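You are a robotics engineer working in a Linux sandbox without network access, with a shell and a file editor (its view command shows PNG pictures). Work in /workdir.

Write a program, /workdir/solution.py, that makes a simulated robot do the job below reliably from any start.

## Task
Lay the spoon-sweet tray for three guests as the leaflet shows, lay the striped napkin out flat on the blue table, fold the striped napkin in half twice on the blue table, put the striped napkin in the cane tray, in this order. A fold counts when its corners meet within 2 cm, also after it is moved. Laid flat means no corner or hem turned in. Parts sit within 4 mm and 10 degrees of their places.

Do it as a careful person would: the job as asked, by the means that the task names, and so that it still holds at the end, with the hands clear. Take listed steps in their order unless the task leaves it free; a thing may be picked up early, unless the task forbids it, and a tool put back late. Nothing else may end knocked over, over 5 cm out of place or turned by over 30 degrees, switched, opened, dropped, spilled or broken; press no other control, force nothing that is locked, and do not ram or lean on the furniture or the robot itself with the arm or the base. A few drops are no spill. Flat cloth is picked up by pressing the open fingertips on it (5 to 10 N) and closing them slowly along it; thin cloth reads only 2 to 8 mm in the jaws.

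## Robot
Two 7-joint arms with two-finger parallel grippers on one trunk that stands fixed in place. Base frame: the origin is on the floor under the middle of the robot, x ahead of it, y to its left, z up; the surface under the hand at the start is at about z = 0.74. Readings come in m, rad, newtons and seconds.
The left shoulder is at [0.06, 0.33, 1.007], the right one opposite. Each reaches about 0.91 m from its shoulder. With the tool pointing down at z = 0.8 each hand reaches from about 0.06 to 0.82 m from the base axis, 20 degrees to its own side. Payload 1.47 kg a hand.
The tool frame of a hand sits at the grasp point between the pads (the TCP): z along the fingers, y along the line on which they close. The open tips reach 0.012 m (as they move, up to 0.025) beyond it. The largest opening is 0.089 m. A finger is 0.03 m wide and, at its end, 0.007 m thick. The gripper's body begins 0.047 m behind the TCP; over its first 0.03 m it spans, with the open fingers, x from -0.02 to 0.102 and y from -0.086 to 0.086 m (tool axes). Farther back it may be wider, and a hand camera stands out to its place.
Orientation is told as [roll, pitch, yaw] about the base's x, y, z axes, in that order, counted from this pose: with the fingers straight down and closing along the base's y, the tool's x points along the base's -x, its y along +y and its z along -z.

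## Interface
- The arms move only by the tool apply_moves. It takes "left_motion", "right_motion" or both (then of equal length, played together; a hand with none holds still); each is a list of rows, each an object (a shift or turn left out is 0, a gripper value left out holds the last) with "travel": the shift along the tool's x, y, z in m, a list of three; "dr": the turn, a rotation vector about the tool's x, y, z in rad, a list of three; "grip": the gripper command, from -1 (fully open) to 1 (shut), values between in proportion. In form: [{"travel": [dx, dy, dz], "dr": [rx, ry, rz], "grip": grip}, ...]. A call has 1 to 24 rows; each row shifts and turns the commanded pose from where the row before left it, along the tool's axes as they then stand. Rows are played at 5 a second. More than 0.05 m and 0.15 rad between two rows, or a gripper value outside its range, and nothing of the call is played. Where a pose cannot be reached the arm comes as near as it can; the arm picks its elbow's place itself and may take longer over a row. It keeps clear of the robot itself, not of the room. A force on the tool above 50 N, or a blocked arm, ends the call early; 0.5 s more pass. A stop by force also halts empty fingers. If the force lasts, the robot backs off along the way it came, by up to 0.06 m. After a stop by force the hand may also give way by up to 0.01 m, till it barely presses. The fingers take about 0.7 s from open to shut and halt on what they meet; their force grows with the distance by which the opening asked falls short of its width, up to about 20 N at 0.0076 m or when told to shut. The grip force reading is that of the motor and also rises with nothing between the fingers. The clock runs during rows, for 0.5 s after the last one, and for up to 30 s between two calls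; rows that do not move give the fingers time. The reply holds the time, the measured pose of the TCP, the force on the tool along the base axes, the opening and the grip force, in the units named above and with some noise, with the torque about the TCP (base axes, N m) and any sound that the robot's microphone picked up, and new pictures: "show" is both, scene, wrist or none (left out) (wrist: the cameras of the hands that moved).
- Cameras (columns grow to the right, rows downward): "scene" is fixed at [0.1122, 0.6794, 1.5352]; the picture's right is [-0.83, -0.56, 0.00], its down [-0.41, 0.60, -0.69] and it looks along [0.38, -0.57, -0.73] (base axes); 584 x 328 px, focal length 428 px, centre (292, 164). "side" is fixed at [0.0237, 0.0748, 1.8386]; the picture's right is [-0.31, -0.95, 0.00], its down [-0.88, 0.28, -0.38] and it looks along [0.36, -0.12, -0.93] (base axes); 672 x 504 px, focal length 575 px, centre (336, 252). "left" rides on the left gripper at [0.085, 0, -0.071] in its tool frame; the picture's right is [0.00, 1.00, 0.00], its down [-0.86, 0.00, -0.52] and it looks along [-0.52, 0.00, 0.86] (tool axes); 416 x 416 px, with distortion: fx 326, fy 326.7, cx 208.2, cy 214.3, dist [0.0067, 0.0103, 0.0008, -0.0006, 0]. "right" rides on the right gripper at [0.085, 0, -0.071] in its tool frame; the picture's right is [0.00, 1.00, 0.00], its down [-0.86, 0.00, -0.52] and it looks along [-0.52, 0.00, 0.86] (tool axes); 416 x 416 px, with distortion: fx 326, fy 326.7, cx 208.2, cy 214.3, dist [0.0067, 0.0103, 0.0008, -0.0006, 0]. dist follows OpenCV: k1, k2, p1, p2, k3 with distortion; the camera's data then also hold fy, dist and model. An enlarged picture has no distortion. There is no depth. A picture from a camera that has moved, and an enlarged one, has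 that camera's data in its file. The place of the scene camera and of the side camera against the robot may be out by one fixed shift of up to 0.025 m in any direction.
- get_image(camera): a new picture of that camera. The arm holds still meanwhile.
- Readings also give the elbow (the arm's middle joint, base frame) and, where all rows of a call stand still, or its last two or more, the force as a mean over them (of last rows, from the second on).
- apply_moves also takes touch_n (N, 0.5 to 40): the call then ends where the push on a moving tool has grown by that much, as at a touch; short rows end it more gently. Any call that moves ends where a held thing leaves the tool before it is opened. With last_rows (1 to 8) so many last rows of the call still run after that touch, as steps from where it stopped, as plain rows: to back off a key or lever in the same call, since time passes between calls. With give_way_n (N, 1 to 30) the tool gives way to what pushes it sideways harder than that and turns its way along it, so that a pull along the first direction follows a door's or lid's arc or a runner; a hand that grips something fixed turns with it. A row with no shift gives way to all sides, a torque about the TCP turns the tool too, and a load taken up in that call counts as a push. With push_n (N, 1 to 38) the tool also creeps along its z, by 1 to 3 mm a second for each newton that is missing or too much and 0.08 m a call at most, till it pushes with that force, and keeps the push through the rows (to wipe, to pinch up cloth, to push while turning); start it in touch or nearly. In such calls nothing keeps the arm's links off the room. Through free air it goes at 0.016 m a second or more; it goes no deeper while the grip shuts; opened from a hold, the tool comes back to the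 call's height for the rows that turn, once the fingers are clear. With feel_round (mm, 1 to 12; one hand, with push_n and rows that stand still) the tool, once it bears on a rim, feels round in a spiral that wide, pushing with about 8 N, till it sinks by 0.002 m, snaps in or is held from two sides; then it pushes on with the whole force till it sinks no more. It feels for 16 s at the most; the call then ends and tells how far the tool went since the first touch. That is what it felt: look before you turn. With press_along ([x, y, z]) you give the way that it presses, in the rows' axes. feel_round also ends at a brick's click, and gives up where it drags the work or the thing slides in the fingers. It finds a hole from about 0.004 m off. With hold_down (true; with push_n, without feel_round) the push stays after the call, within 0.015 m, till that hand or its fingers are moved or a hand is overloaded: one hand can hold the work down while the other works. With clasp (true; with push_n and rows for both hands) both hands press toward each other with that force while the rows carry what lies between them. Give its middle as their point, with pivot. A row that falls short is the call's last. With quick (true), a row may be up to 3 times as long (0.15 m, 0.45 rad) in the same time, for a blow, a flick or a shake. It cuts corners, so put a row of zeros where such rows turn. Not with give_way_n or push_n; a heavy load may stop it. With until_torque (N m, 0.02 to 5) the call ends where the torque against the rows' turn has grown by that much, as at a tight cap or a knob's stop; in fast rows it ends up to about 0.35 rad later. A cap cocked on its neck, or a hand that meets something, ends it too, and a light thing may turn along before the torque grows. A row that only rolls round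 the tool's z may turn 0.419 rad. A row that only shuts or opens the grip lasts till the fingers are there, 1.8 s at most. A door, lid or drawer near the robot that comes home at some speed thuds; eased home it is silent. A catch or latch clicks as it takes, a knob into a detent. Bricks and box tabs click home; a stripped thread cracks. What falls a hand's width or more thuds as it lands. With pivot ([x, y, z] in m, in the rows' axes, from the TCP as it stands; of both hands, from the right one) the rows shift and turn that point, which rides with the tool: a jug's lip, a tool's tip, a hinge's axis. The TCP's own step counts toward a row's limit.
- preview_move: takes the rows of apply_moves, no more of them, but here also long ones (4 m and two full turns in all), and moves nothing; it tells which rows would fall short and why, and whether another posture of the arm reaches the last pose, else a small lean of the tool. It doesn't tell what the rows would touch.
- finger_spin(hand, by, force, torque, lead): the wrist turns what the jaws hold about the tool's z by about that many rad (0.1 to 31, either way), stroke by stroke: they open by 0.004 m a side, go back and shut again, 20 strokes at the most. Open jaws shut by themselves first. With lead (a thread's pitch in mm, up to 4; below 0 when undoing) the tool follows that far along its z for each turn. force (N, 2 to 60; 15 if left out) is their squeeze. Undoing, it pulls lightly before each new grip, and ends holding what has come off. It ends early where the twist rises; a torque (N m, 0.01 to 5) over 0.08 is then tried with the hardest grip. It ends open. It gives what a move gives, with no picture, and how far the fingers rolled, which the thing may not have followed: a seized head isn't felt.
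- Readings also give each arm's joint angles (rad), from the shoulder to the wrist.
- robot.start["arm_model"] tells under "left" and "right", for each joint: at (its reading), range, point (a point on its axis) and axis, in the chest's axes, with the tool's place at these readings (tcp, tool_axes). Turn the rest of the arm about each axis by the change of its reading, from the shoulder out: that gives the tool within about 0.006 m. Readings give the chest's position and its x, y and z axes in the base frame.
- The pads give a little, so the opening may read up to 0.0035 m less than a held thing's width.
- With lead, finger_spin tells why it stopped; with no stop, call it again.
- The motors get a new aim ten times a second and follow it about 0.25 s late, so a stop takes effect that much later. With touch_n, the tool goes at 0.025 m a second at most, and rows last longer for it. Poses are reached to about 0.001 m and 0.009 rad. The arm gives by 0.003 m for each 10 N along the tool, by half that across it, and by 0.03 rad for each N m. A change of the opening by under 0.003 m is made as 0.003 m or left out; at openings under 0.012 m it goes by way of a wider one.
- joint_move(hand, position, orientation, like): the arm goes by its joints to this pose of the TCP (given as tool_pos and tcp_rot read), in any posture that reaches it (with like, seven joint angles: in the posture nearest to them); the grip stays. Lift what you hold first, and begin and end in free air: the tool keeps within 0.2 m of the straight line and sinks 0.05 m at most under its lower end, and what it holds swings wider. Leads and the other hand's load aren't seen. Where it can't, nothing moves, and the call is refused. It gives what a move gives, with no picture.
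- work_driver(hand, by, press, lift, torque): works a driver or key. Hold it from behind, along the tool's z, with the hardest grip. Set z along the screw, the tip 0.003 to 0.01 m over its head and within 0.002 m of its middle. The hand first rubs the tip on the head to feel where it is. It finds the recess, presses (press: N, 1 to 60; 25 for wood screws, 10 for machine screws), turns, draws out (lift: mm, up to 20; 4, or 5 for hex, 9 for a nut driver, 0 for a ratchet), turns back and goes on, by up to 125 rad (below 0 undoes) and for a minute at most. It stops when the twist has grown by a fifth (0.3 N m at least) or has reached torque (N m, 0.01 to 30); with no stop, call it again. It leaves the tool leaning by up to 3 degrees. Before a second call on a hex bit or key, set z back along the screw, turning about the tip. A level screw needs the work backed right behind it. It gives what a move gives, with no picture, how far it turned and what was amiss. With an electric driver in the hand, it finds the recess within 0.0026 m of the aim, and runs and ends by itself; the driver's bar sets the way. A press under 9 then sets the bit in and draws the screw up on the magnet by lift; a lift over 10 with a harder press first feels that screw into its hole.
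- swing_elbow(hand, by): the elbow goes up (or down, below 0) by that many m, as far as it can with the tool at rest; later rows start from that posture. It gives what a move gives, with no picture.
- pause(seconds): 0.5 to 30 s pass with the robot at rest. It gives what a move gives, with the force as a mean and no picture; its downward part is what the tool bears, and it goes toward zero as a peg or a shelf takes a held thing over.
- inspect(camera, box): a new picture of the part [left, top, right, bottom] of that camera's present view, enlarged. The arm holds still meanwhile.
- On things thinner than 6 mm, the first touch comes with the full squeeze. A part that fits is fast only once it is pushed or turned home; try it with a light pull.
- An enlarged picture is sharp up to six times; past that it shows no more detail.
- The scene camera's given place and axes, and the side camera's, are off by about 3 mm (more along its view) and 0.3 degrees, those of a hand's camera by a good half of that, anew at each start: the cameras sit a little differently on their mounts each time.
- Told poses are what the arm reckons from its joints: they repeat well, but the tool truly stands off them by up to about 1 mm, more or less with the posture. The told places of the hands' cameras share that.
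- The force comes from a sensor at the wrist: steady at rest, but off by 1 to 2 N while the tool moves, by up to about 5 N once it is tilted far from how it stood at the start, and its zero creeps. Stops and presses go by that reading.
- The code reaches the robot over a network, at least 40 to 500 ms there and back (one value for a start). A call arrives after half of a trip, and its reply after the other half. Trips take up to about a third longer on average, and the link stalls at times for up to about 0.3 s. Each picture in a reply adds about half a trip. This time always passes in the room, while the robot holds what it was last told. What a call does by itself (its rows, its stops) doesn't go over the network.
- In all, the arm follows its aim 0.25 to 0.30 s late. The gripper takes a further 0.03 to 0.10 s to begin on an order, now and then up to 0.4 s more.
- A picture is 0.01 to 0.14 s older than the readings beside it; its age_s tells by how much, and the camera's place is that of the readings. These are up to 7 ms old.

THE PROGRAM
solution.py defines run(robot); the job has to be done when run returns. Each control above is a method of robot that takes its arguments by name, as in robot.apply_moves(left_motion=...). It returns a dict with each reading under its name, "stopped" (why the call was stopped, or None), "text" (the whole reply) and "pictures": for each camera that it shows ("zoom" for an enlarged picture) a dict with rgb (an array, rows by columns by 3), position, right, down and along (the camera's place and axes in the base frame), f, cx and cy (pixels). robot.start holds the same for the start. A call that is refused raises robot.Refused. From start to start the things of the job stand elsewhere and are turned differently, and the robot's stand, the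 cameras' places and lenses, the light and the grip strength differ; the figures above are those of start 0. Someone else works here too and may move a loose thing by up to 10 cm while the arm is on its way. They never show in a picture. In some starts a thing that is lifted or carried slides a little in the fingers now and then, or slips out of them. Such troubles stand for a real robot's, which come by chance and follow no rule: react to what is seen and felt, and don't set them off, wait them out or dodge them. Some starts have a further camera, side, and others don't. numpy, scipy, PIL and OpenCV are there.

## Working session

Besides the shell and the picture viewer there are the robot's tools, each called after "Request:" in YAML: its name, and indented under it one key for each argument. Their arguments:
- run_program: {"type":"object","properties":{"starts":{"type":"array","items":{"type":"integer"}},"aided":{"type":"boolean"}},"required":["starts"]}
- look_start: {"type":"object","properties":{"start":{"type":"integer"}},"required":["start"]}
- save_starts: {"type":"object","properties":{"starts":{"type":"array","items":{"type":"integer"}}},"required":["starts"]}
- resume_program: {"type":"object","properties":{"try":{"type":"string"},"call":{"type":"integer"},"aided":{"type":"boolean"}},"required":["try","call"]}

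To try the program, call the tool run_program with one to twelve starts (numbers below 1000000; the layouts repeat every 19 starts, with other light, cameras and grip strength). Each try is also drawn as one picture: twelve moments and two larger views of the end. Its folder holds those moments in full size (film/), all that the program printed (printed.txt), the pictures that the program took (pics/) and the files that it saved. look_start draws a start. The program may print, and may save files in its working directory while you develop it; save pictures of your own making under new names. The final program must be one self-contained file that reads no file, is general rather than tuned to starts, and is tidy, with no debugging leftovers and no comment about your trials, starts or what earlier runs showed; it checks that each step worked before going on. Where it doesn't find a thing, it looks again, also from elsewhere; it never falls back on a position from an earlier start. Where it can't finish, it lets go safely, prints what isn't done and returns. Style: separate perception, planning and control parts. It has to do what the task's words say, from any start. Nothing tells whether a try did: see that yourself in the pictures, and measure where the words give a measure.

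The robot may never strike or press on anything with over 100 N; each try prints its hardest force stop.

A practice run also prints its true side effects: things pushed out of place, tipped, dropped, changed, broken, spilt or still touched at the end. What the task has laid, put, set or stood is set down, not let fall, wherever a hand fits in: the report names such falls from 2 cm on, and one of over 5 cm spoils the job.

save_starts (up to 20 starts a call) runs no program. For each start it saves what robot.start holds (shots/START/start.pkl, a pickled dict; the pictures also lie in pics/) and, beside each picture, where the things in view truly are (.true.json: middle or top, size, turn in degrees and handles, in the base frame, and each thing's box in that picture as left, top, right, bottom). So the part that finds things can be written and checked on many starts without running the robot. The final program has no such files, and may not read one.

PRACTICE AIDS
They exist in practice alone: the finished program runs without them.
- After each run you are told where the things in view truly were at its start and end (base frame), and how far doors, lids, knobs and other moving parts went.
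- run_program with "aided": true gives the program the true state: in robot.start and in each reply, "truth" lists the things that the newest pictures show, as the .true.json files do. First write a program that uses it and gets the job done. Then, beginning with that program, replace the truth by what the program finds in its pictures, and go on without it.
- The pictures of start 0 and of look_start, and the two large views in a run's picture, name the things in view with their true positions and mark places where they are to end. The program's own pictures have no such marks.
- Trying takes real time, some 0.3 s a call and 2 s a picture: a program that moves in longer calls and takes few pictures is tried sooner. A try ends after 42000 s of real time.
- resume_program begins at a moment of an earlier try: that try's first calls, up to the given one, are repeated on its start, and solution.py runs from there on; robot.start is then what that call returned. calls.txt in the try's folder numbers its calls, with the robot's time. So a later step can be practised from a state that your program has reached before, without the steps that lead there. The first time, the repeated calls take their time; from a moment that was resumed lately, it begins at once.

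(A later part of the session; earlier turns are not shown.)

```bash
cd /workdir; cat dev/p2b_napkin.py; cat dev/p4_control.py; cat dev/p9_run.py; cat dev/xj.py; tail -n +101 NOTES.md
```

```text
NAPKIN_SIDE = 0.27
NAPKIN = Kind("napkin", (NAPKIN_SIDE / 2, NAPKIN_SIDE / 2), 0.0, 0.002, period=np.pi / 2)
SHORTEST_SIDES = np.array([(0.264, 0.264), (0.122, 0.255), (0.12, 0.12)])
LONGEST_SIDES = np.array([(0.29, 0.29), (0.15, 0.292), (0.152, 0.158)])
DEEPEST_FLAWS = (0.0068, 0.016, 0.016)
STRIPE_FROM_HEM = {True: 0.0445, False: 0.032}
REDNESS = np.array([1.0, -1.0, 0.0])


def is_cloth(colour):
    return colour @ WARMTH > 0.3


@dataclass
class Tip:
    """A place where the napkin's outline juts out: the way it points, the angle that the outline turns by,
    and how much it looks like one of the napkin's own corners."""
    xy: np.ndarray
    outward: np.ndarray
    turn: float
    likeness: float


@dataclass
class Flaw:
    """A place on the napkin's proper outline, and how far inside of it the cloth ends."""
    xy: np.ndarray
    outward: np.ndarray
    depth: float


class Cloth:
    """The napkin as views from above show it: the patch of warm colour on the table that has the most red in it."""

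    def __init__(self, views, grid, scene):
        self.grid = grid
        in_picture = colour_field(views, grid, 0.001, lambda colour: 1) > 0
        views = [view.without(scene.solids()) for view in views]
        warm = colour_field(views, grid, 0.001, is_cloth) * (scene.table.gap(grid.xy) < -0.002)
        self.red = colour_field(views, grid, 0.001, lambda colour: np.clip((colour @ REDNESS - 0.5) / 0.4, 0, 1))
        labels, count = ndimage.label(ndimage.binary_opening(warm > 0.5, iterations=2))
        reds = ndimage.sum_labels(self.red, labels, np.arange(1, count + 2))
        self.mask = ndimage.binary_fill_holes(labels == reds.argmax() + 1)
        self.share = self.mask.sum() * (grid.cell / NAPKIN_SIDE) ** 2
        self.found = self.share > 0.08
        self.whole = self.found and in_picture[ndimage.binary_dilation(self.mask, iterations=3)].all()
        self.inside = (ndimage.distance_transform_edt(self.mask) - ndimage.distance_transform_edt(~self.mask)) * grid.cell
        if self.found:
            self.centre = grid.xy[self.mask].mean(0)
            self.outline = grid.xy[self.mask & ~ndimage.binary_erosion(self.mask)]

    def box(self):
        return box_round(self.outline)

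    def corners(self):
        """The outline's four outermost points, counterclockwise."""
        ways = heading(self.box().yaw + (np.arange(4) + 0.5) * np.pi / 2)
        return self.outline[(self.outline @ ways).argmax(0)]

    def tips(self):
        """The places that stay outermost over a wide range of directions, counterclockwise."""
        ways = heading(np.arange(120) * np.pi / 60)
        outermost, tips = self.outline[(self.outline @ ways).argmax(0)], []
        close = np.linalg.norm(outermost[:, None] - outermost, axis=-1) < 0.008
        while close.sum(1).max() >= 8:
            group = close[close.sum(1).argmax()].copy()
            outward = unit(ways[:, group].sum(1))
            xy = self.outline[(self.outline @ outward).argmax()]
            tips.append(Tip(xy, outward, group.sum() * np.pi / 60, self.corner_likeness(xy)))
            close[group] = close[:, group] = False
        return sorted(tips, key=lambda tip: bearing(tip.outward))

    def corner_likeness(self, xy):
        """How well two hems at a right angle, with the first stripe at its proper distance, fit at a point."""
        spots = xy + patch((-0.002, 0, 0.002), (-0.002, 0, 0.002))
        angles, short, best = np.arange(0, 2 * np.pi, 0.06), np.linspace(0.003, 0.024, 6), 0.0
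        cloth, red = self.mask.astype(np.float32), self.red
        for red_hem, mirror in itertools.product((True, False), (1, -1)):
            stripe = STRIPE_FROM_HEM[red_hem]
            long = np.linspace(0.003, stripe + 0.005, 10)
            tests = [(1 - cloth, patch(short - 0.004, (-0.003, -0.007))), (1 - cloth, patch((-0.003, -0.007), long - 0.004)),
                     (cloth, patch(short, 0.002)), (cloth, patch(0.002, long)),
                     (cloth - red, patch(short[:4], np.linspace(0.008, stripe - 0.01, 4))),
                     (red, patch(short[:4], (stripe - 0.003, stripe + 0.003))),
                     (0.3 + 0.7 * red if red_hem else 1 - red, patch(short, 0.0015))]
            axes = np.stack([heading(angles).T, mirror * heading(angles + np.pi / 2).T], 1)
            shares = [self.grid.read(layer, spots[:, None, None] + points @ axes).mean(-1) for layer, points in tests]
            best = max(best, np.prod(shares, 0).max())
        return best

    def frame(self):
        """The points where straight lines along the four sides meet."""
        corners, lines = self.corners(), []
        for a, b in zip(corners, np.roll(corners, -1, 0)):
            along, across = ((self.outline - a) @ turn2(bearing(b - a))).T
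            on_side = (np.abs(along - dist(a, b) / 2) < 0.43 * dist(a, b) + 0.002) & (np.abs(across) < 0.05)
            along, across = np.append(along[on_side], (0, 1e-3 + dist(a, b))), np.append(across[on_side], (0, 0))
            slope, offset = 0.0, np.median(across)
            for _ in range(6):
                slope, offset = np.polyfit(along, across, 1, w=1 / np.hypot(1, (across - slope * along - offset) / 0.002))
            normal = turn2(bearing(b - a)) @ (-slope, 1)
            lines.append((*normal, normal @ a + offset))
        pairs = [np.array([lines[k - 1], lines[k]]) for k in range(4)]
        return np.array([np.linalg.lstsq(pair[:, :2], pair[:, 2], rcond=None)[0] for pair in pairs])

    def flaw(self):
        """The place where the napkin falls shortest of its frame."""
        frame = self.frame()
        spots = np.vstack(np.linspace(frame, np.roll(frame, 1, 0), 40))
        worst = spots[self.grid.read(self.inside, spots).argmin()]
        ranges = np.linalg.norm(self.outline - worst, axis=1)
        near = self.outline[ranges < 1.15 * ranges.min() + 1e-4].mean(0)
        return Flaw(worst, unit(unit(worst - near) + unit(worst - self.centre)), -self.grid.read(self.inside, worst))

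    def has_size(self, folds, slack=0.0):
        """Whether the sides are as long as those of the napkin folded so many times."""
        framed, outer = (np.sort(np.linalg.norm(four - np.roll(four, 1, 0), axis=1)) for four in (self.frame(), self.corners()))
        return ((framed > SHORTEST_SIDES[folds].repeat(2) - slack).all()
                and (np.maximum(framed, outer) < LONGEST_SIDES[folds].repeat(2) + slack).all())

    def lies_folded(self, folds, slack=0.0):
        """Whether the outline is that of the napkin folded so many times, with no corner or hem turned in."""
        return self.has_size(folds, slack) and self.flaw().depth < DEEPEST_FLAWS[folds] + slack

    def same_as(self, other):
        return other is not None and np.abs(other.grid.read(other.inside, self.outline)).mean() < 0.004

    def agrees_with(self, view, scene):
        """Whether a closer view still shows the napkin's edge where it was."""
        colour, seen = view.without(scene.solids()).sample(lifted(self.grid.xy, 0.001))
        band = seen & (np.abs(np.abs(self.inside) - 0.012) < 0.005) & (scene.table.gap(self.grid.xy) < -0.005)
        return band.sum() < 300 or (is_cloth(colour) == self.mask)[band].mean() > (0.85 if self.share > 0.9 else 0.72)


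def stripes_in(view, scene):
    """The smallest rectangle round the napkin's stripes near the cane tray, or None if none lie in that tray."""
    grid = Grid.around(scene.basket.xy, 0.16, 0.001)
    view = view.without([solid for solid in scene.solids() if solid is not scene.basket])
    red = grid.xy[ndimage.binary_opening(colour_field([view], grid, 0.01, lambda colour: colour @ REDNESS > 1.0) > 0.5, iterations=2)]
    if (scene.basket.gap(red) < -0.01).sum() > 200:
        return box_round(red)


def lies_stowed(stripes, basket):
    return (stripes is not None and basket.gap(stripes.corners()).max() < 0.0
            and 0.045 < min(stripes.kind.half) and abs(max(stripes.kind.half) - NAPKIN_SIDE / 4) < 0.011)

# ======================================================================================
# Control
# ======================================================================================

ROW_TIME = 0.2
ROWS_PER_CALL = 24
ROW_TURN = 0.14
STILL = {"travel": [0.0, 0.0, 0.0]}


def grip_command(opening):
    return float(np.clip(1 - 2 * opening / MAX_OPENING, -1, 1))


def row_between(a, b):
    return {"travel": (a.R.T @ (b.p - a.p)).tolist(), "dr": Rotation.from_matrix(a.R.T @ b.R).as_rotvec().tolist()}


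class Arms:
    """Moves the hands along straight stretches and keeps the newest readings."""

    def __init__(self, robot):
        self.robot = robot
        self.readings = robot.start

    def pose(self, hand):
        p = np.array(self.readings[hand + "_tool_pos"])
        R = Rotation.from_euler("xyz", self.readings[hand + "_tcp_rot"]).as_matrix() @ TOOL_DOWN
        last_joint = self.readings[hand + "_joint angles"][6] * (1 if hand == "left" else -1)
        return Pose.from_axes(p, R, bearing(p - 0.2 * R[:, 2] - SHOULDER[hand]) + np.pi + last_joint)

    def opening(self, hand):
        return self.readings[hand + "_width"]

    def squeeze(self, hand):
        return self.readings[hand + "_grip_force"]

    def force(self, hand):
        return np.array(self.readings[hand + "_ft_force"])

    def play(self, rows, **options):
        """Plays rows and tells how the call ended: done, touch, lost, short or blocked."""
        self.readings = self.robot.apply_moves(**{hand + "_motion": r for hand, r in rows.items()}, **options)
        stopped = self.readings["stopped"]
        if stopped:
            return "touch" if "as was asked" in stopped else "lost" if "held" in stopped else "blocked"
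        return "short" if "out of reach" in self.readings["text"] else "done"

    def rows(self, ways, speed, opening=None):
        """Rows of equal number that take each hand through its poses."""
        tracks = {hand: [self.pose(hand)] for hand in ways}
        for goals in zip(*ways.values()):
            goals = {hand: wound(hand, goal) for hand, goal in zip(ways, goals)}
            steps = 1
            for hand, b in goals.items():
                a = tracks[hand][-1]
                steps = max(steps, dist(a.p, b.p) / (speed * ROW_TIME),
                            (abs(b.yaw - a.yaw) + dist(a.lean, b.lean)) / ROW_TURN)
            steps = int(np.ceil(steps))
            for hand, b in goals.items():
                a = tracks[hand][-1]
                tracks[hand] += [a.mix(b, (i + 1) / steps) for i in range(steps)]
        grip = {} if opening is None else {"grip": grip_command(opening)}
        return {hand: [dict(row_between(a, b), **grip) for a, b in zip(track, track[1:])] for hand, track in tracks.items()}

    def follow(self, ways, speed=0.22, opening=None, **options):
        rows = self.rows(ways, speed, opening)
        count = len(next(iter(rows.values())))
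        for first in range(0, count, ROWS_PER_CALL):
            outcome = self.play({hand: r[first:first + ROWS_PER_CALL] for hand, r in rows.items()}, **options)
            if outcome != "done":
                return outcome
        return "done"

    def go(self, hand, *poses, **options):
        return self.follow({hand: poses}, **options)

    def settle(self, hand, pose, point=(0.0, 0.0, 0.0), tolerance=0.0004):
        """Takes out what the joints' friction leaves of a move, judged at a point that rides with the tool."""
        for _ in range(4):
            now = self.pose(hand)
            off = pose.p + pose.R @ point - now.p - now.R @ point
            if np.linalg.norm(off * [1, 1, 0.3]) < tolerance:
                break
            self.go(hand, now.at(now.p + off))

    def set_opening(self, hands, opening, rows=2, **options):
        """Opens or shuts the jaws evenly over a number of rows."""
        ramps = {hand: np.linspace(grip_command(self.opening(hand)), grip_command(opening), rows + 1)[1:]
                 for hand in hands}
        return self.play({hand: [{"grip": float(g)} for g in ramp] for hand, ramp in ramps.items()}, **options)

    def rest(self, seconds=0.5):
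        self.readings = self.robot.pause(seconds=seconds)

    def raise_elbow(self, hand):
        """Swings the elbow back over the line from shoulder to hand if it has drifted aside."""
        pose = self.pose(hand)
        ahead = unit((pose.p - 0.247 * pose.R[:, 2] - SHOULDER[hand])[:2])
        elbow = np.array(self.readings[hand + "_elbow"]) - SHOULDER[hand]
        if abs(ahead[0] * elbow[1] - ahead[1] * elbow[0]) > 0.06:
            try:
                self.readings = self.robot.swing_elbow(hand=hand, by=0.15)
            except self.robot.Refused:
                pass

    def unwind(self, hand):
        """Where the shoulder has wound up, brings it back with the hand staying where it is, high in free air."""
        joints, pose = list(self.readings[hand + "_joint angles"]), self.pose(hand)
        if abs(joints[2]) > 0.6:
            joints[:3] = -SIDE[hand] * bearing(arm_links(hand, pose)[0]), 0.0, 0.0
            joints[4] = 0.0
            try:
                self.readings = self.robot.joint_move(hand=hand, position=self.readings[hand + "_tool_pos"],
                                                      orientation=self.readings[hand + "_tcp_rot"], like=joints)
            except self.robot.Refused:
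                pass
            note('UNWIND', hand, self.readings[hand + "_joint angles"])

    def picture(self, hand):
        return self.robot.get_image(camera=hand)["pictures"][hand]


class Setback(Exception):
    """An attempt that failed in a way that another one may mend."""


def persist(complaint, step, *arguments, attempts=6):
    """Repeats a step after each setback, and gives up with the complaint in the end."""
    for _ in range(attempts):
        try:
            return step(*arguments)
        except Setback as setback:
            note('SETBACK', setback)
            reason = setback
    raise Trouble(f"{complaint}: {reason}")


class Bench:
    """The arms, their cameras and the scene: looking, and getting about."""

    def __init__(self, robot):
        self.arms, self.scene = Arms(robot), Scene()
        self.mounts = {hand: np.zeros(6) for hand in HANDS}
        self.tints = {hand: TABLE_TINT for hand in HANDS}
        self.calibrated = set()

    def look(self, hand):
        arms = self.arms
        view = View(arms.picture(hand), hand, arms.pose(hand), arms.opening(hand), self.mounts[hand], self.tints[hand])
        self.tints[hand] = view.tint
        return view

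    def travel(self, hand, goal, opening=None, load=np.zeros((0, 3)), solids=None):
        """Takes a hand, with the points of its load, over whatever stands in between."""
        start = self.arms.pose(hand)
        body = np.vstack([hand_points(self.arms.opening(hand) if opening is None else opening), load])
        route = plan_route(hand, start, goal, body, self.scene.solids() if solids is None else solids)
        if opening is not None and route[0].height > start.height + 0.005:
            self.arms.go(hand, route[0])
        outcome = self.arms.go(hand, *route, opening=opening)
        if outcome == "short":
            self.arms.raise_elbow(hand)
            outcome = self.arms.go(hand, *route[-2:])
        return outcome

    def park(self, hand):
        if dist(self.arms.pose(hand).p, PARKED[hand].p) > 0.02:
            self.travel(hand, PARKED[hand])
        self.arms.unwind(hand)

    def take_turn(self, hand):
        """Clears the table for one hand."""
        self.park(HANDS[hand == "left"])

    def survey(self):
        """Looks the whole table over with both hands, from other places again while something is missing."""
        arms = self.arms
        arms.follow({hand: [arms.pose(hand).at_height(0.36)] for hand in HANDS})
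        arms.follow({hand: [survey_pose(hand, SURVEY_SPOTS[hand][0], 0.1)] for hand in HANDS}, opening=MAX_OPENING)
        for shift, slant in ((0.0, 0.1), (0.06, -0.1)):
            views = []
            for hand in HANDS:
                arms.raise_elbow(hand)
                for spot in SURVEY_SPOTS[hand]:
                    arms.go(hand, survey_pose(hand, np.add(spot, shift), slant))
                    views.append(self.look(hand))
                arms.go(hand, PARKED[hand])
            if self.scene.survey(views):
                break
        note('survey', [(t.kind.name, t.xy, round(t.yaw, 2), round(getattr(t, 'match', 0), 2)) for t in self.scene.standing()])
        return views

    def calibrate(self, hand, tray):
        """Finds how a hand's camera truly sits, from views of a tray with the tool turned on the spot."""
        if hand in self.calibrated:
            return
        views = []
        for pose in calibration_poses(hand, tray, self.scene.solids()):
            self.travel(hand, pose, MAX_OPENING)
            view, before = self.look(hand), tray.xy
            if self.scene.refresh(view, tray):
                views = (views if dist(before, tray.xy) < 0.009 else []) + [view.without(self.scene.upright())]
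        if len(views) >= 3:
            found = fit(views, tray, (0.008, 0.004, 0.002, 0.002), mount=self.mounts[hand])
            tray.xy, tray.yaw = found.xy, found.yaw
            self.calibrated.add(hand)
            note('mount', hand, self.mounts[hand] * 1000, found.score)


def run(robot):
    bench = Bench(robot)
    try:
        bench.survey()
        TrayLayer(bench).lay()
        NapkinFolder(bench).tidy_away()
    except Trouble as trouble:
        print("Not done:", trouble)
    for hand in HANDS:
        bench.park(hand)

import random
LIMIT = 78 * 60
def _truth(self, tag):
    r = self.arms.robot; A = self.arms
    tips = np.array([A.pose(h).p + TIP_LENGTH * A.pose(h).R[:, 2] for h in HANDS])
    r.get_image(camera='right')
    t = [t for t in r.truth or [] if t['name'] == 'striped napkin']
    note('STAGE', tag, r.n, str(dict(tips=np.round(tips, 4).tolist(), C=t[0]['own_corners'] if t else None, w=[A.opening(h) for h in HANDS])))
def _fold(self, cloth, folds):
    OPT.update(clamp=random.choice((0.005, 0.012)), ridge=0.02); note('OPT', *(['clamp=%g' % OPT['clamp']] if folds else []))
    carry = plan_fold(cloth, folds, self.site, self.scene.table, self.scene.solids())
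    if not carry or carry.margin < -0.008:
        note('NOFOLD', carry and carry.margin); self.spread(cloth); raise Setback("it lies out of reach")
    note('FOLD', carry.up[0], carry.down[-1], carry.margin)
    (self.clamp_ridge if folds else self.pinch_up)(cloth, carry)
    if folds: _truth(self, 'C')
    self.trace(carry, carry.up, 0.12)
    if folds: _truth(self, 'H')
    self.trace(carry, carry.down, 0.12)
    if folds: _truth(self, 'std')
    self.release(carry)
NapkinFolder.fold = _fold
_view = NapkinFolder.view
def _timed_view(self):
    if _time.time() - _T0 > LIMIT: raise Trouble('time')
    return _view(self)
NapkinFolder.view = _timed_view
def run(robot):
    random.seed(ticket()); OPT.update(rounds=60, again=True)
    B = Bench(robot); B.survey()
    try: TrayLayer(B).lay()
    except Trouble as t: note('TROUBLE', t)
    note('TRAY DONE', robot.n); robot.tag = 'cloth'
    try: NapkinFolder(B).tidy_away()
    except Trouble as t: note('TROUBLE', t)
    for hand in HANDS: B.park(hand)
```

```bash
cd /workdir; cat dev/t41.py; cat dev/t28.py; cat dev/debug.py; grep -h -A12 'FOLD' runs/045_start233/log.txt | head -60 | cut -c1-260
```

```text
# fold 2 outcomes: e before, pinch, E after (max pairwise 3D / xy / to mean)
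import sys,re,glob,ast,numpy as np
for pat in sys.argv[1:]:
  for d in sorted(glob.glob('/workdir/runs/'+pat)):
    on=False; C0=None
    for l in open(d+'/log.txt'):
        m=re.match(r'  #\d+ pic right look<view.*?(\[\[.*\]\])',l)
        if m: C0=np.array(ast.literal_eval(m[1]))
        if l.startswith('SNAP view') and on and C0 is not None:
            D=sorted(np.linalg.norm(a-b) for i,a in enumerate(pre) for b in pre[:i]); P=C0[:,None]-C0
            if p: print(d[-12:-9],d[-3:],'e%.0f'%(1000*D[1]),p,'E%.0f xy%.0f mean%.0f'%(1000*np.linalg.norm(P,axis=-1).max(),1000*np.linalg.norm(P[...,:2],axis=-1).max(),1000*np.linalg.norm(C0-C0.mean(0),axis=1).max()),re.search(r'box.*?d \d+',l)[0],'#'+l.split()[2])
            on=False
        if l.startswith('FOLD'): on=float(re.search(r' s([\d.]+)',l)[1])<0.2; pre=C0; p=None
        if on and l.startswith('PINCH'): p='%s/%s '%re.search(r'opening=([\d.]+), push=(\d+)',l).groups()+' '.join(l.split()[1:3])
# fold stages: corners relative to the held line: (along the line from its middle, ahead, down) in mm
import sys,re,glob,ast,numpy as np
F=int(sys.argv[2])
for d in sorted(glob.glob('/workdir/runs/'+sys.argv[1])):
    on=False; C0=None
    for l in open(d+'/log.txt'):
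        m=re.match(r'  #\d+ pic right look<view.*?(\[\[.*\]\])',l)
        if m:
            C0=np.array(ast.literal_eval(m[1]))
            if on:
                D=sorted(np.linalg.norm(a-b) for i,a in enumerate(C0) for b in C0[:i]); print('    R', 'E%.0f'%(1000*D[-1]) if F==2 else 'e%.0f %.0f'%(1000*D[0],1000*D[1]), l.split()[0]); on=False
        if l.startswith('FOLD'):
            on=(float(re.search(r' s([\d.]+)',l)[1])<0.2)==(F==2); pre=C0
        if on and l.startswith('PINCH'): print(d[-3:],re.search(r'opening=([\d.]+), push=(\d+)',l).groups(),*l.split()[1:3])
        if on and l.startswith('STAGE'):
            w=l.split(None,3); x=ast.literal_eval(w[3])
            if x['C'] is None: continue
            T=np.array(x['tips']); C=np.array(x['C']); a=(T[0]-T[1])[:2]; s=np.linalg.norm(a); a/=s; b=np.array([a[1],-a[0]]); mid=T.mean(0)
            rel=lambda C:np.c_[(C[:,:2]-mid[:2])@a,(C[:,:2]-mid[:2])@b,mid[2]-C[:,2]]*1000
            if w[1] in 'PC':
                R0=rel(pre); order=np.lexsort((R0[:,0]*(F==1)+R0[:,2]*(F==2),R0[:,1]>0)); print('    0 s%.0f'%(s*1000),*['%4.0f %4.0f    |'%tuple(r[:2]) for r in R0[order]])
            R=rel(C)[order]; D=sorted(np.linalg.norm(p-q) for i,p in enumerate(C) for q in C[:i])
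            print('%5s     '%w[1],*['%4.0f %4.0f %3.0f|'%tuple(r) for r in R],('E%.0f'%(1000*D[-1]) if F==2 else 'e%.0f %.0f'%(1000*D[0],1000*D[1])) if w[1]!='P' else '')

# ---- debug wrapper (not in the final program)
import pickle as _pk, time as _time, builtins as _bi, traceback as _tb
_log = open('log.txt', 'w'); _T0 = _time.time()
def note(*a):
    if a and a[0] == 'HANG':
        if OPT.get('watch'):
            r = a[1]; A = Arms(r); A.readings = r.last; m = (A.pose('left').p + A.pose('right').p) / 2 - [0, 0, 0.14]; p = _SPY[0].start0
            d = m - p['position']; u = p['cx'] + p['f'] * (d @ p['right']) / (d @ p['along']); v = p['cy'] + p['f'] * (d @ p['down']) / (d @ p['along'])
            try: r.inspect(camera='scene', box=[int(max(u - 85, 0)), int(max(v - 85, 0)), int(min(u + 85, 584)), int(min(v + 85, 328))]); note('SNAP hang', r.n)
            except Exception as e: note(e)
        return
    if a and a[0] == 'CLOTH':
        c = a[1]; t = [t for t in _SPY[0].truth or [] if t['name'] == 'striped napkin']; C = np.array(t[0]['own_corners']) if t else None
        return note('SNAP view', a[2], 'share %.2f' % c.share, 'box', np.round(2000 * np.sort(c.box().kind.half)).astype(int), 'd', round(1000 * c.flaw().depth),
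                    *(['T', t[0]['lies_open'], [round(dist(C[i], C[j]) * 1000) for i, j in ((0, 1), (1, 2), (2, 3), (3, 0), (0, 2), (1, 3))], 'z', np.round((C[:, 2] - .74) * 1000).astype(int)] if t else []))
    with np.printoptions(precision=4, suppress=True, linewidth=200):
        _bi.print(*[round(x, 4) if isinstance(x, float) else x for x in a], file=_log); _log.flush()
Pose.__repr__ = lambda s: 'P(%.4f %.4f h%.4f y%.2f l%.2f,%.2f)' % (s.p[0], s.p[1], s.p[2]-TABLE_Z, s.yaw, *s.lean)
class Spy:
    def __init__(s, robot):
        s._r = robot; s.start = robot.start; s.Refused = robot.Refused; s.n = 0; s.last = robot.start; s.truth = robot.start.get('truth'); s.tag = ''; s.start0 = robot.start.get('pictures', {}).get('scene')
    def __getattr__(s, name):
        f = getattr(s._r, name)
        def call(**kw):
            rep = f(**kw); s.n += 1
            import sys
            fr = sys._getframe(1); chain = []
            while fr and len(chain) < 9: chain.append(fr.f_code.co_name); fr = fr.f_back
            chain = [c for c in chain if c not in ('play', 'follow', 'go', 'picture', 'run', '_run', '<module>', '_run_code', '_run_module_as_main','<listcomp>','<genexpr>')][:3]
            if 'time_s' in rep:
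                s.last = rep; A = Arms(s); A.readings = rep
                hs = [h for h in HANDS if h + '_motion' in kw or kw.get('hand') == h] or (list(HANDS) if name == 'pause' else [])
                ex = [l[:30]+'..'+l[-80:] if 'reach' in l else l[:75] for l in rep['text'].split('\n') if not l.startswith(('time_s','left_','right_','chest','left joints','right joints','stops so'))]
                ex = ['touch' if 'force on the tool changed' in e else e for e in ex]
                note('  #%d t%.0f/%.0f %s' % (s.n, rep['time_s'], _time.time()-_T0, '<'.join(chain)), *['%s %r F%s w%.4f g%.0f' % (h[0].upper(), A.pose(h), str(rep[h+'_ft_force']).replace(' ',''), rep[h+'_width'], rep[h+'_grip_force']) for h in hs], *ex)
            for k, p in rep.get('pictures', {}).items():
                s.truth = rep.get('truth')
                _pk.dump(dict(p, truth=rep.get('truth'), camera=kw.get('camera'), box=kw.get('box'), readings={a: b for a, b in s.last.items() if a.startswith(('left_', 'right_', 'time'))}, chain=chain), open('c%03d.pkl' % s.n, 'wb'))
                nap = [t for t in rep.get('truth') or [] if t['name'] == 'striped napkin']
                note('  #%d pic %s %s' % (s.n, kw.get('camera'), '<'.join(chain)), *([str(nap[0]['own_corners']).replace(' ',''), nap[0]['lies_open']] if nap and s.tag == 'cloth' else []))
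            return rep
        return call
_refresh = Scene.refresh
def _spy_refresh(self, view, thing, held=(), **kw):
    masked = view.without([o for o in (*self.upright(), *held) if o is not thing]); before = (thing.xy, thing.yaw)
    r = _refresh(self, view, thing, held, **kw)
    n = _SPY[0].n; _pk.dump(dict(n=n, kind=thing.kind.name, before=before, after=(thing.xy, thing.yaw), lift=thing.lift, clear=np.packbits(masked.clear), eye=view.eye, axes=view.axes, ok=r), open('f%03d_%s.pk' % (n, thing.kind.name[-4:]), 'wb'))
    return r
Scene.refresh = _spy_refresh
_align = Scene.align_tray
def _spy_align(self, view, landmark, held):
    masked = view.without([*self.upright(), held]); b = self.tray.xy; r = _align(self, view, landmark, held); n = _SPY[0].n
    _pk.dump(dict(n=n, kind=landmark.kind.name, radius=landmark.kind.radius, before=(landmark.xy, landmark.yaw), after=(landmark.xy + self.tray.xy - b, landmark.yaw), lift=0, clear=np.packbits(masked.clear), eye=view.eye, axes=view.axes, ok=r), open('f%03d_align.pk' % n, 'wb'))
    return r
Scene.align_tray = _spy_align
_SPY = []
_run = run
def run(robot):
    try:
        _SPY.append(Spy(robot)); return _run(_SPY[0])
    except Exception:
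        note(_tb.format_exc()); raise

Tip.__repr__ = lambda s: 'Tip(%.3f %.3f t%.1f l%.2f)' % (*s.xy, s.turn, s.likeness)
Line.__repr__ = lambda s: 'Line(%.3f %.3f y%.2f s%.3f h%.3f)' % (*s.middle, s.yaw, s.span, s.height)
def ticket():
    import os
    for i in range(100):
        try: os.close(os.open('/workdir/dev/tickets/%d' % i, os.O_CREAT | os.O_EXCL)); return i
        except FileExistsError: pass
def save(name, *things):
    _pk.dump(things, open(name, 'wb'))
FOLD Line(0.458 -0.244 y0.52 s0.251 h0.141) Line(0.454 -0.154 y0.77 s0.248 h0.008) 0.0082
  #358 t701/894 travel<come_over<pinch_up R P(0.5208 -0.3524 h0.1304 y2.09 l-0.00,-0.00) F[0.2,0.0,0.0] w0.0375 g0
  #359 t707/898 travel<come_over<pinch_up L P(0.3945 -0.1351 h0.1304 y2.09 l-0.00,-0.00) F[0.5,0.0,-0.2] w0.0380 g0
  #360 pic right look<come_over<pinch_up [[0.412,-0.426,0.742],[0.634,-0.292,0.744],[0.506,-0.057,0.741],[0.277,-0.202,0.742]] 0.94
  #361 t709/900 come_over<pinch_up<_fold L P(0.3964 -0.1344 h0.0423 y2.09 l0.00,0.00) F[0.5,0.2,0.2] w0.0380 g0 R P(0.5196 -0.3522 h0.0420 y2.09 l0.00,-0.00) F[0.1,0.2,0.1] w0.0375 g0
  #362 t711/903 touch_down<work_jaws<pinch_up L P(0.3966 -0.1340 h0.0256 y2.10 l0.00,-0.00) F[0.6,0.0,1.0] w0.0340 g0 touch
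  #363 t713/909 touch_down<work_jaws<pinch_up R P(0.5196 -0.3517 h0.0259 y2.09 l0.00,-0.00) F[0.2,0.3,0.5] w0.0375 g0 touch
  #364 t723/946 work_jaws<pinch_up<_fold L P(0.3969 -0.1352 h0.0257 y2.09 l0.01,-0.01) F[-0.5,0.9,7.9] w0.0023 g6 R P(0.5212 -0.3522 h0.0259 y2.09 l-0.00,-0.00) F[-1.4,0.0,7.2] w0.0023 g3
  #365 t724/950 set_opening<pinch_up<_fold L P(0.3968 -0.1352 h0.0257 y2.09 l0.01,-0.01) F[-0.1,0.6,6.3] w0.0023 g7 R P(0.5211 -0.3522 h0.0259 y2.09 l-0.00,-0.00) F[-1.0,0.3,5.8] w0.0023 g3
  #366 t725/954 set_opening<pinch_up<_fold L P(0.3969 -0.1352 h0.0257 y2.09 l0.01,-0.01) F[-0.5,1.1,7.8] w0.0023 g6 R P(0.5212 -0.3522 h0.0259 y2.09 l-0.00,-0.00) F[-1.2,0.3,7.4] w0.0023 g4
  #367 t726/959 set_opening<pinch_up<_fold L P(0.3968 -0.1352 h0.0257 y2.09 l0.01,-0.01) F[0.2,0.6,6.2] w0.0023 g6 R P(0.5212 -0.3522 h0.0259 y2.09 l-0.00,-0.00) F[-1.9,0.2,7.7] w0.0023 g4
PINCH l2.3 r2.3 0.0082 Style(opening=0.037, push=7, cover=1.0, inset=0.008, turn=0.0)
  #368 t729/976 trace<_fold<fold_and_stow L P(0.2438 -0.1825 h0.1629 y2.34 l-0.00,0.01) F[0.7,0.1,-0.2] w0.0023 g7 R P(0.4171 -0.3624 h0.1624 y2.34 l0.00,0.01) F[0.6,0.1,-0.4] w0.0021 g28
--
FOLD Line(0.415 -0.193 y-0.81 s0.108 h0.134) Line(0.402 -0.183 y-0.31 s0.105 h0.008) 0.0107
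  #377 t761/1020 travel<come_over<clamp_ridge R P(0.3743 -0.2311 h0.0856 y0.85 l0.05,0.04) F[0.3,0.0,-0.2] w0.0600 g0
  #378 t762/1021 travel<come_over<clamp_ridge R P(0.3731 -0.2330 h0.0761 y0.76 l0.04,0.04) F[0.3,0.0,-0.3] w0.0600 g0
  #379 t768/1025 travel<come_over<clamp_ridge L P(0.4575 -0.1548 h0.1303 y3.90 l-0.04,-0.04) F[1.0,0.5,-0.2] w0.0600 g0
  #380 pic right look<come_over<clamp_ridge [[0.466,-0.335,0.741],[0.463,-0.313,0.74],[0.27,-0.136,0.741],[0.277,-0.142,0.743]] 0.49
  #381 t770/1028 come_over<clamp_ridge<_fold L P(0.4543 -0.1550 h0.0426 y3.89 l-0.04,-0.04) F[0.6,0.0,0.1] w0.0600 g0 R P(0.3743 -0.2314 h0.0413 y0.76 l0.04,0.04) F[-0.1,0.1,0.0] w0.0600 g0
  #382 t771/1030 clamp_ridge<_fold<fold_and_stow R P(0.3753 -0.2315 h0.0760 y0.76 l0.05,0.04) F[0.3,0.2,0.1] w0.0699 g0
  #383 t773/1035 touch_down<clamp_ridge<_fold L P(0.4541 -0.1556 h0.0236 y3.89 l-0.04,-0.04) F[0.6,0.3,0.4] w0.0600 g0 touch
  #384 t782/1077 shut<clamp_ridge<_fold L P(0.4551 -0.1577 h0.0268 y3.90 l-0.04,-0.04) F[-0.3,1.3,9.9] w0.0032 g4
  #385 t783/1084 shut<clamp_ridge<_fold L P(0.4546 -0.1568 h0.0272 y3.90 l-0.04,-0.04) F[1.1,-0.8,3.8] w0.0032 g4
  #386 t785/1091 clamp_ridge<_fold<fold_and_stow L P(0.4545 -0.1550 h0.0450 y3.90 l-0.04,-0.04) F[0.4,0.0,0.0] w0.0032 g4
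  #387 t786/1099 clamp_ridge<_fold<fold_and_stow R P(0.3743 -0.2312 h0.0330 y0.76 l0.04,0.04) F[0.3,0.3,-0.3] w0.0699 g0
  #388 t809/1227 shut<clamp_ridge<_fold R P(0.3743 -0.2315 h0.0332 y0.76 l0.04,0.04) F[-0.2,0.0,0.3] w0.0028 g4
--
FOLD Line(0.446 -0.240 y0.49 s0.258 h0.144) Line(0.446 -0.146 y0.99 s0.255 h0.008) 0.0101
  #548 t1199/2314 travel<come_over<pinch_up R P(0.5068 -0.3543 h0.1295 y2.06 l-0.00,0.00) F[-0.3,-0.3,-0.4] w0.0373 g0
  #549 t1204/2318 travel<come_over<pinch_up L P(0.3854 -0.1277 h0.1305 y2.06 l0.00,0.00) F[0.9,0.1,-0.7] w0.0375 g0
  #550 pic right look<come_over<pinch_up [[0.631,-0.294,0.746],[0.5,-0.057,0.746],[0.267,-0.181,0.742],[0.39,-0.422,0.745]] 0.98
  #551 t1206/2320 come_over<pinch_up<_fold L P(0.3854 -0.1263 h0.0423 y2.06 l0.00,0.00) F[0.8,0.2,-0.7] w0.0375 g0 R P(0.5070 -0.3537 h0.0420 y2.06 l-0.00,-0.01) F[0.2,-0.3,-0.6] w0.0373 g0
  #552 t1209/2323 touch_down<work_jaws<pinch_up L P(0.3856 -0.1262 h0.0264 y2.06 l0.00,0.00) F[0.9,0.0,-0.2] w0.0375 g0 touch
  #553 t1210/2329 touch_down<work_jaws<pinch_up R P(0.5073 -0.3537 h0.0261 y2.06 l-0.00,-0.01) F[-0.1,-0.4,-0.3] w0.0373 g0 touch
  #554 t1224/2368 work_jaws<pinch_up<_fold L P(0.3864 -0.1287 h0.0262 y2.06 l0.01,-0.01) F[0.5,0.3,7.0] w0.0021 g28 R P(0.5091 -0.3536 h0.0261 y2.06 l-0.00,-0.00) F[0.5,-0.2,6.5] w0.0021 g28
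PINCH l2.1 r2.1 0.0101 Style(opening=0.037, push=7, cover=1.0, inset=0.008, turn=0.0)
  #555 t1228/2382 trace<_fold<fold_and_stow L P(0.2440 -0.2192 h0.1649 y2.56 l-0.00,0.00) F[1.1,0.3,-0.6] w0.0021 g28 R P(0.4574 -0.3612 h0.1651 y2.56 l-0.01,-0.00) F[-0.1,-0.1,-0.3] w0.0021 g27
  #556 t1231/2395 trace<_fold<fold_and_stow L P(0.3464 -0.0651 h0.0303 y2.57 l-0.28,-0.42) F[0.5,0.9,-1.3] w0.0021 g27 R P(0.5609 -0.2053 h0.0313 y2.56 l-0.26,-0.42) F[0.1,-0.5,-0.4] w0.0021 g28
  #557 t1233/2401 set_opening<release<_fold L P(0.3463 -0.0654 h0.0306 y2.57 l-0.28,-0.42) F[0.5,0.9,-1.4] w0.0140 g0 R P(0.5608 -0.2055 h0.0305 y2.56 l-0.27,-0.41) F[0.5,-0.5,-0.2] w0.0140 g0
  #558 t1235/2405 release<_fold<fold_and_stow L P(0.3591 -0.0457 h0.1339 y2.57 l-0.28,-0.42) F[0.3,0.7,-1.3] w0.0140 g0 R P(0.5743 -0.1855 h0.1351 y2.56 l-0.27,-0.41) F[0.0,-0.4,-0.2] w0.0140 g0
--
FOLD Line(0.418 -0.191 y-0.58 s0.111 h0.135) Line(0.402 -0.184 y-0.33 s0.108 h0.008) 0.0129
  #564 t1259/2423 travel<come_over<clamp_ridge R P(0.3877 -0.2376 h0.0747 y0.99 l0.03,0.05) F[-0.2,-0.4,-0.6] w0.0605 g0
  #565 t1264/2427 travel<come_over<clamp_ridge L P(0.4467 -0.1443 h0.1318 y4.13 l-0.03,-0.05) F[1.2,0.5,-0.7] w0.0600 g0
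  #566 pic right look<come_over<clamp_ridge [[0.495,-0.321,0.741],[0.27,-0.166,0.741],[0.269,-0.167,0.743],[0.491,-0.321,0.749]] 0.51
  #567 t1266/2429 come_over<clamp_ridge<_fold L P(0.4488 -0.1431 h0.0426 y4.13 l-0.03,-0.05) F[1.0,0.3,-0.8] w0.0600 g0 R P(0.3869 -0.2381 h0.0416 y0.99 l0.03,0.05) F[0.2,-0.1,0.1] w0.0605 g0
  #568 t1268/2430 clamp_ridge<_fold<fold_and_stow R P(0.3862 -0.2378 h0.0752 y0.99 l0.03,0.05) F[0.1,-0.8,-0.3] w0.0704 g0
  #569 t1270/2435 touch_down<clamp_ridge<_fold L P(0.4491 -0.1434 h0.0236 y4.13 l-0.03,-0.05) F[1.2,0.1,-0.1] w0.0600 g1 touch
  #570 t1274/2446 shut<clamp_ridge<_fold L P(0.4502 -0.1457 h0.0275 y4.13 l-0.03,-0.06) F[0.1,1.2,9.2] w0.0092 g26
  #571 t1275/2452 clamp_ridge<_fold<fold_and_stow L P(0.4495 -0.1427 h0.0406 y4.14 l-0.03,-0.05) F[1.0,0.1,-1.0] w0.0092 g26
  #572 t1277/2459 clamp_ridge<_fold<fold_and_stow R P(0.3861 -0.2387 h0.0354 y0.99 l0.03,0.05) F[0.1,-0.3,-0.2] w0.0704 g0
  #573 t1305/2591 shut<clamp_ridge<_fold R P(0.3860 -0.2387 h0.0356 y0.99 l0.03,0.05) F[0.3,-0.4,0.2] w0.0021 g28
PINCH l9.2 r2.1 0.0129 Style(opening=0.06, push=10, cover=1.0, inset=0.014, turn=0.0)
  #574 pic right _truth<_fold<fold_and_stow [[0.507,-0.304,0.741],[0.293,-0.171,0.741],[0.294,-0.172,0.742],[0.491,-0.303,0.748]] 0.43
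--
FOLD Line(0.454 -0.246 y0.51 s0.259 h0.143) Line(0.455 -0.153 y0.76 s0.256 h0.008) 0.0081
  #779 t1828/4236 travel<come_over<pinch_up R P(0.5170 -0.3586 h0.1286 y2.08 l-0.00,0.00) F[-0.5,-0.4,-0.5] w0.0368 g0
  #780 t1833/4240 travel<come_over<pinch_up L P(0.3912 -0.1328 h0.1298 y2.08 l-0.00,-0.00) F[1.2,0.6,-0.4] w0.0380 g0
  #781 pic right look<come_over<pinch_up [[0.268,-0.187,0.746],[0.402,-0.424,0.746],[0.638,-0.297,0.745],[0.505,-0.06,0.746]] 0.97
```

```bash
cd /workdir; cat dev/p1_geometry.py; cat dev/p3_planning.py
```

```text
"""Lays the spoon-sweet tray, then spreads, folds and stows the striped napkin."""
import copy
import itertools
from dataclasses import dataclass, field, replace

import cv2
import numpy as np
from scipy import ndimage, optimize
from scipy.spatial.transform import Rotation

# ======================================================================================
# Geometry
# ======================================================================================

TABLE_Z = 0.74
HANDS = ("left", "right")
SIDE = {"left": 1, "right": -1}
SHOULDER = {"left": np.array([0.06, 0.33, 1.007]), "right": np.array([0.06, -0.33, 1.007])}
TOOL_DOWN = np.diag([-1.0, 1.0, -1.0])
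CAMERA_AT = np.array([0.085, 0.0, -0.071])
CAMERA_PITCH = 0.543
MAX_OPENING = 0.0887
UP = np.array([0.0, 0.0, 1.0])


class Trouble(Exception):
    """A step that cannot be completed."""


def wrap(angle, period=2 * np.pi):
    return (angle + period / 2) % period - period / 2


def unit(v):
    v = np.asarray(v, float)
    return v / max(np.linalg.norm(v), 1e-12)


def heading(angle):
    return np.array([np.cos(angle), np.sin(angle)])


def bearing(v):
    return float(np.arctan2(v[1], v[0]))


def turn2(angle):
    c, s = np.cos(angle), np.sin(angle)
    return np.array([[c, -s], [s, c]])


def dist(a, b):
    return float(np.linalg.norm(np.asarray(a, float) - np.asarray(b, float)))


def patch(xs, ys):
    return np.array(list(itertools.product(np.atleast_1d(xs), np.atleast_1d(ys))))


def lifted(xy, height):
    """Table points raised to a height over the table top."""
    xy = np.asarray(xy, float)[..., :2]
    z = np.broadcast_to(TABLE_Z + np.asarray(height, float), xy.shape[:-1])
    return np.concatenate([xy, z[..., None]], -1)


def rotation(vector):
    return cv2.Rodrigues(np.asarray(vector, float))[0]


class Pose:
    """A tool pose: place, turn about the vertical, and the way the fingers lean from straight down."""

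    def __init__(self, p, yaw=0.0, lean=(0.0, 0.0)):
        self.p, self.yaw, self.lean = np.array(p, float), float(yaw), np.array(lean, float)
        self.R = rotation([self.lean[1], -self.lean[0], 0.0]) @ rotation([0.0, 0.0, self.yaw]) @ TOOL_DOWN

    @staticmethod
    def from_axes(p, R, near_yaw):
        z = R[:, 2]
        lean = unit(z[:2]) * np.arctan2(np.hypot(z[0], z[1]), -z[2])
        upright = rotation([lean[1], -lean[0], 0.0]).T @ R @ TOOL_DOWN
        return Pose(p, near_yaw + wrap(bearing(upright[:, 0]) - near_yaw), lean)

    @property
    def xy(self):
        return self.p[:2]

    @property
    def height(self):
        return self.p[2] - TABLE_Z

    def at(self, p):
        return Pose(p, self.yaw, self.lean)

    def moved(self, xy=(0.0, 0.0), up=0.0):
        return self.at(self.p + [xy[0], xy[1], up])

    def at_height(self, height):
        return self.at(lifted(self.p, height))

    def mix(self, other, t):
        return Pose(self.p + (other.p - self.p) * t, self.yaw + (other.yaw - self.yaw) * t,
                    self.lean + (other.lean - self.lean) * t)


def arm_links(hand, pose):
    """With the elbow up: the wrist's place from the shoulder, and the ways of the forearm and of the link after it."""
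    z = pose.R[:, 2]
    flange = pose.p - 0.247 * z - SHOULDER[hand]
    out = unit([flange[0], flange[1], 0.0])
    link = unit(out - (out @ z) * z)
    for _ in range(4):
        wrist = flange - 0.076 * link
        span = np.linalg.norm(wrist)
        ahead = wrist / span
        upward = unit(UP - ahead[2] * ahead)
        dip = np.arccos(np.clip((0.3512 ** 2 + span ** 2 - 0.2977 ** 2) / (2 * 0.3512 * span), -1, 1)) + 0.2225
        forearm = np.cos(dip) * ahead - np.sin(dip) * upward
        link = unit(forearm - (forearm @ z) * z)
    return wrist, forearm, link


def arm_posture(hand, pose):
    """The distance from shoulder to wrist, the wrist's bend, and the tool's turn on the wrist."""
    wrist, forearm, link = arm_links(hand, pose)
    bend = np.arccos(np.clip(forearm @ pose.R[:, 2], -1, 1)) * np.sign(link[:2] @ wrist[:2])
    turn = np.arctan2(link @ -pose.R[:, 1], link @ -pose.R[:, 0]) % (2 * np.pi)
    return np.linalg.norm(wrist), bend, turn


def arms_apart(poses):
    """The room between the two arms, from the shoulders to the hands' cameras."""
    points, radii = [], np.array([0.115, 0.1, 0.09] + [0.055] * 7 + [0.05, 0.045, 0.025])
    for hand in HANDS:
        pose, (wrist, forearm, _) = poses[hand], arm_links(hand, poses[hand])
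        points.append(np.vstack([SHOULDER[hand] + np.outer((0.0, 0.33, 0.66), wrist - 0.28 * forearm),
                                 SHOULDER[hand] + wrist - np.outer((0.28, 0.21, 0.14, 0.07, 0.0), forearm),
                                 pose.p - np.outer((0.247, 0.18, 0.12, 0.07), pose.R[:, 2]), pose.p + pose.R @ CAMERA_AT]))
    return (np.linalg.norm(points[0][:, None] - points[1], axis=-1) - radii[:, None] - radii).min()


def reach_margin(hand, pose):
    """Positive where the arm takes the pose with room to spare; roughly in metres."""
    span, bend, turn = arm_posture(hand, pose)
    return min(0.638 - span, span - 0.165, 0.1 * (bend - 0.2), 0.1 * (np.pi - 0.35 - abs(turn - np.pi)))


def wound(hand, pose):
    """The same pose, with its yaw counted on the branch that the wrist's last joint can follow."""
    ahead = bearing(pose.p - 0.2 * pose.R[:, 2] - SHOULDER[hand])
    near = ahead + arm_posture(hand, pose)[2]
    return Pose(pose.p, near + wrap(pose.yaw - near), pose.lean)


def viewing_pose(target, distance, yaw, slant, row=0.0):
    """The tool pose whose camera sees a point from that distance, `slant` off the vertical toward `yaw`,
    `row` rad above the picture's middle."""
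    pose = Pose([0, 0, 0], yaw, heading(yaw) * (slant + row - CAMERA_PITCH))
    sight = np.append(heading(yaw) * np.sin(slant), -np.cos(slant))
    return pose.at(np.asarray(target, float) - distance * sight - pose.R @ CAMERA_AT)


def tip_length(opening):
    """How far the fingertips reach beyond the TCP."""
    return float(np.interp(opening, [0.0, 0.02, 0.04, 0.05, 0.062, 0.075, MAX_OPENING],
                           [0.0248, 0.025, 0.024, 0.0228, 0.0208, 0.0175, 0.012]))


# ======================================================================================
# Planning
# ======================================================================================

PARKED = {"left": Pose([0.25, 0.62, 1.10], 4.1), "right": Pose([0.25, -0.62, 1.10], 2.2)}
SURVEY_SPOTS = {"left": [(0.38, 0.32), (0.38, 0.08), (0.62, 0.08), (0.84, 0.14), (0.62, 0.32), (0.62, 0.55), (0.38, 0.55)],
                "right": [(0.38, -0.45), (0.62, -0.45), (0.62, -0.18), (0.38, -0.18)]}
TILTS = (0.0, -0.2, 0.2, -0.4, 0.4, -0.55)
TILT_COST = 5.0


@dataclass
class Grip:
    """How a kind is held: its width, the room left on each side before and after, and how high the fingertips are."""
    width: float
    room_before: float
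    room_after: float
    tips_at: float

    def opening(self, room):
        return self.width + 2 * room

    def holds(self, opening):
        return abs(opening - self.width + 0.0015) < 0.004


GRIPS = {"jar": Grip(0.049, 0.008, 0.004, 0.032), "glass": Grip(0.0475, 0.008, 0.004, 0.047),
         "dish": Grip(0.058, 0.007, 0.003, 0.018), "fork": Grip(0.0105, 0.01, 0.007, 0.072)}


def hand_points(opening):
    """Points on the outside of fingers, gripper, camera and wrist, in the tool's frame."""
    tip = tip_length(opening)
    points = [(x, side * min(opening / 2 + out, 0.086), tip - back) for side in (-1, 1) for x in (-0.015, 0, 0.015)
              for out, back in ((0, 0), (0.007, 0), (0.013, 0.01), (0.013, 0.025), (0.014, 0.04),
                                (0.022, 0.052), (0.034, 0.064), (0.048, 0.078))]
    points += [(x, y, -0.047) for x in (-0.022, 0, 0.022) for y in np.linspace(-0.05, 0.05, 5)]
    points += [(x, y, z) for x, z in ((-0.046, -0.07), (0.068, -0.06), (0.09, -0.052), (0.103, -0.075))
               for y in (-0.018, 0, 0.018)]
    points += [(*(0.055 * heading(angle)), z) for angle in np.arange(8) * np.pi / 4 for z in (-0.11, -0.17, -0.24)]
    return np.array(points)


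def clearance(poses, body, solids):
    """For each pose, the least distance from points that ride with the tool to the solids."""
    points = np.array([pose.p + body @ pose.R.T for pose in poses])
    least = np.full(len(poses), 1.0)
    for solid in solids:
        if solid.gap(np.array([pose.xy for pose in poses])).min() > 0.2:
            continue
        gap, over = solid.gap(points), points[..., 2] - TABLE_Z - solid.lift - solid.kind.height
        apart = np.hypot(np.maximum(gap, 0), np.maximum(over, 0)) + np.minimum(np.maximum(gap, over), 0)
        least = np.minimum(least, apart.min(1))
    return least


def apart_from(solids, thing):
    """The solids without the thing itself, what it stands on, and the forks in its row."""
    return [solid for solid in solids if solid.gap(thing.xy) > (0.05 if solid.kind is thing.kind is FORK else 0)]


def room_alone(hand, pose):
    """The margin of a pose that one hand takes while the other is parked."""
    margin = reach_margin(hand, pose)
    return min(margin, arms_apart({**PARKED, hand: pose})) if margin > 0 and SIDE[hand] * pose.p[1] < 0 else margin


def grasp_pose(thing, yaw, tilt):
    grip = GRIPS[thing.kind.name]
    rise = (tip_length(grip.width) if abs(tilt) < 0.3 or grip.tips_at < 0.02 else 0.018) * np.cos(tilt)
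    rise += 0.015 * abs(np.sin(tilt)) * (grip.tips_at < 0.02)
    return Pose(lifted(thing.xy, thing.lift + grip.tips_at + rise), yaw, heading(yaw) * tilt)


def best_grasp(hand, thing, tilt, room, solids):
    """The cheapest way to have the open jaws around a thing, and its cost."""
    yaws = thing.yaw + np.arange(0, 2 * np.pi, np.pi if thing.kind is FORK else np.pi / 36)
    poses = [grasp_pose(thing, yaw, tilt) for yaw in yaws]
    reach = np.array([min(room_alone(hand, pose), room_alone(hand, pose.moved(up=0.11))) for pose in poses])
    clear = clearance(poses, hand_points(GRIPS[thing.kind.name].opening(room)), apart_from(solids, thing))
    twist = np.array([abs(arm_posture(hand, pose)[2] - np.pi) for pose in poses])
    in_row = [solid.xy - thing.xy for solid in solids if solid.kind is thing.kind is FORK and dist(solid.xy, thing.xy) < 0.06]
    hidden = np.array([any(offset @ heading(yaw) < -0.01 for offset in in_row) for yaw in yaws])
    cost = (2e4 * np.maximum(0.015 - clear, 0) ** 2 + 50 * (clear < 0.001) + 40 * np.maximum(0.03 - reach, 0)
            + 1000 * (reach < 0) + 0.1 * twist + TILT_COST * abs(tilt) + 2 * hidden)
    return poses[cost.argmin()], cost.min()


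@dataclass
class Transfer:
    hand: str
    tilt: float
    pick: Pose
    place: Pose
    cost: float


def plan_transfer(part, goal, solids, hands=HANDS):
    """Chooses the hand, its tilt, and how it stands at a part and at the part's goal."""
    grip, plans = GRIPS[part.kind.name], []
    for tilt in TILTS:
        if plans and min(plan.cost for plan in plans) < 2 * TILT_COST * abs(tilt):
            continue
        for hand in hands:
            pick, pick_cost = best_grasp(hand, part, tilt, grip.room_before, solids)
            place, place_cost = best_grasp(hand, goal, tilt, grip.room_after, apart_from(solids, part))
            plans.append(Transfer(hand, tilt, pick, place, pick_cost + place_cost + 0.3 * (hand == "right")))
    return min(plans, key=lambda plan: plan.cost)


def plan_route(hand, start, goal, body, solids, margin=0.02):
    """Poses that lead up, across and down, no higher than the things in between ask for."""
    goal = wound(hand, goal)
    count = int(max(dist(start.xy, goal.xy) / 0.02, abs(goal.yaw - start.yaw) / 0.2)) + 2
    line = [start.mix(goal, t) for t in np.linspace(0, 1, count)]
    nearest = min(0.26, *(dist(pose.xy, SHOULDER[hand][:2]) for pose in (start, goal)))
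    for i, pose in enumerate(line):
        out = pose.xy - SHOULDER[hand][:2]
        line[i] = pose.moved(unit(out) * max(nearest - np.linalg.norm(out), 0))
    height = min(start.height, goal.height)
    while height < 0.36 and clearance([pose.at_height(height) for pose in line], body, solids).min() < margin:
        height += 0.01
    first, last = max(start.height, height), max(goal.height, height)
    across = [line[i].at_height(first + (last - first) * i / (count - 1)) for i in (*range(0, count - 1, 6), count - 1)]
    return across + [goal]


def bare_spot(near, radius, scene):
    """The nearest place on the table with nothing within a radius."""
    spots = near + patch(*[np.arange(-0.4, 0.4, 0.01)] * 2)
    room = np.min([-scene.table.gap(spots), np.linalg.norm(spots - scene.napkin, axis=1) - 0.14,
                   *(solid.gap(spots) for solid in scene.solids())], 0)
    return spots[(np.linalg.norm(spots - near, axis=1) + 100 * np.maximum(radius - room, 0)).argmin()]


def survey_pose(hand, spot, slant):
    out = spot - SHOULDER[hand][:2]
    return viewing_pose(lifted(spot, 0), 0.47, bearing(out) + np.pi, slant - 2 * max(np.linalg.norm(out) - 0.62, 0), 0.08)


def calibration_poses(hand, tray, solids):
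    """Upright poses over the tray, at two heights and turned both ways."""
    out = tray.xy - SHOULDER[hand][:2]
    for radius, low in itertools.product(np.arange(np.clip(np.linalg.norm(out), 0.31, 0.68), 0.3, -0.01), (0.11, 0.15, 0.19)):
        spot = SHOULDER[hand][:2] + unit(out) * radius
        poses = [Pose(lifted(spot, low + rise), bearing(out) + turn * np.pi)
                 for turn, rise in ((0.5, 0.13), (0.5, 0.0), (1.0, 0.0), (1.5, 0.0), (1.5, 0.13))]
        if (min(reach_margin(hand, pose) for pose in poses) > 0.01
                and clearance(poses, hand_points(MAX_OPENING), solids).min() > 0.015):
            break
    return poses
```

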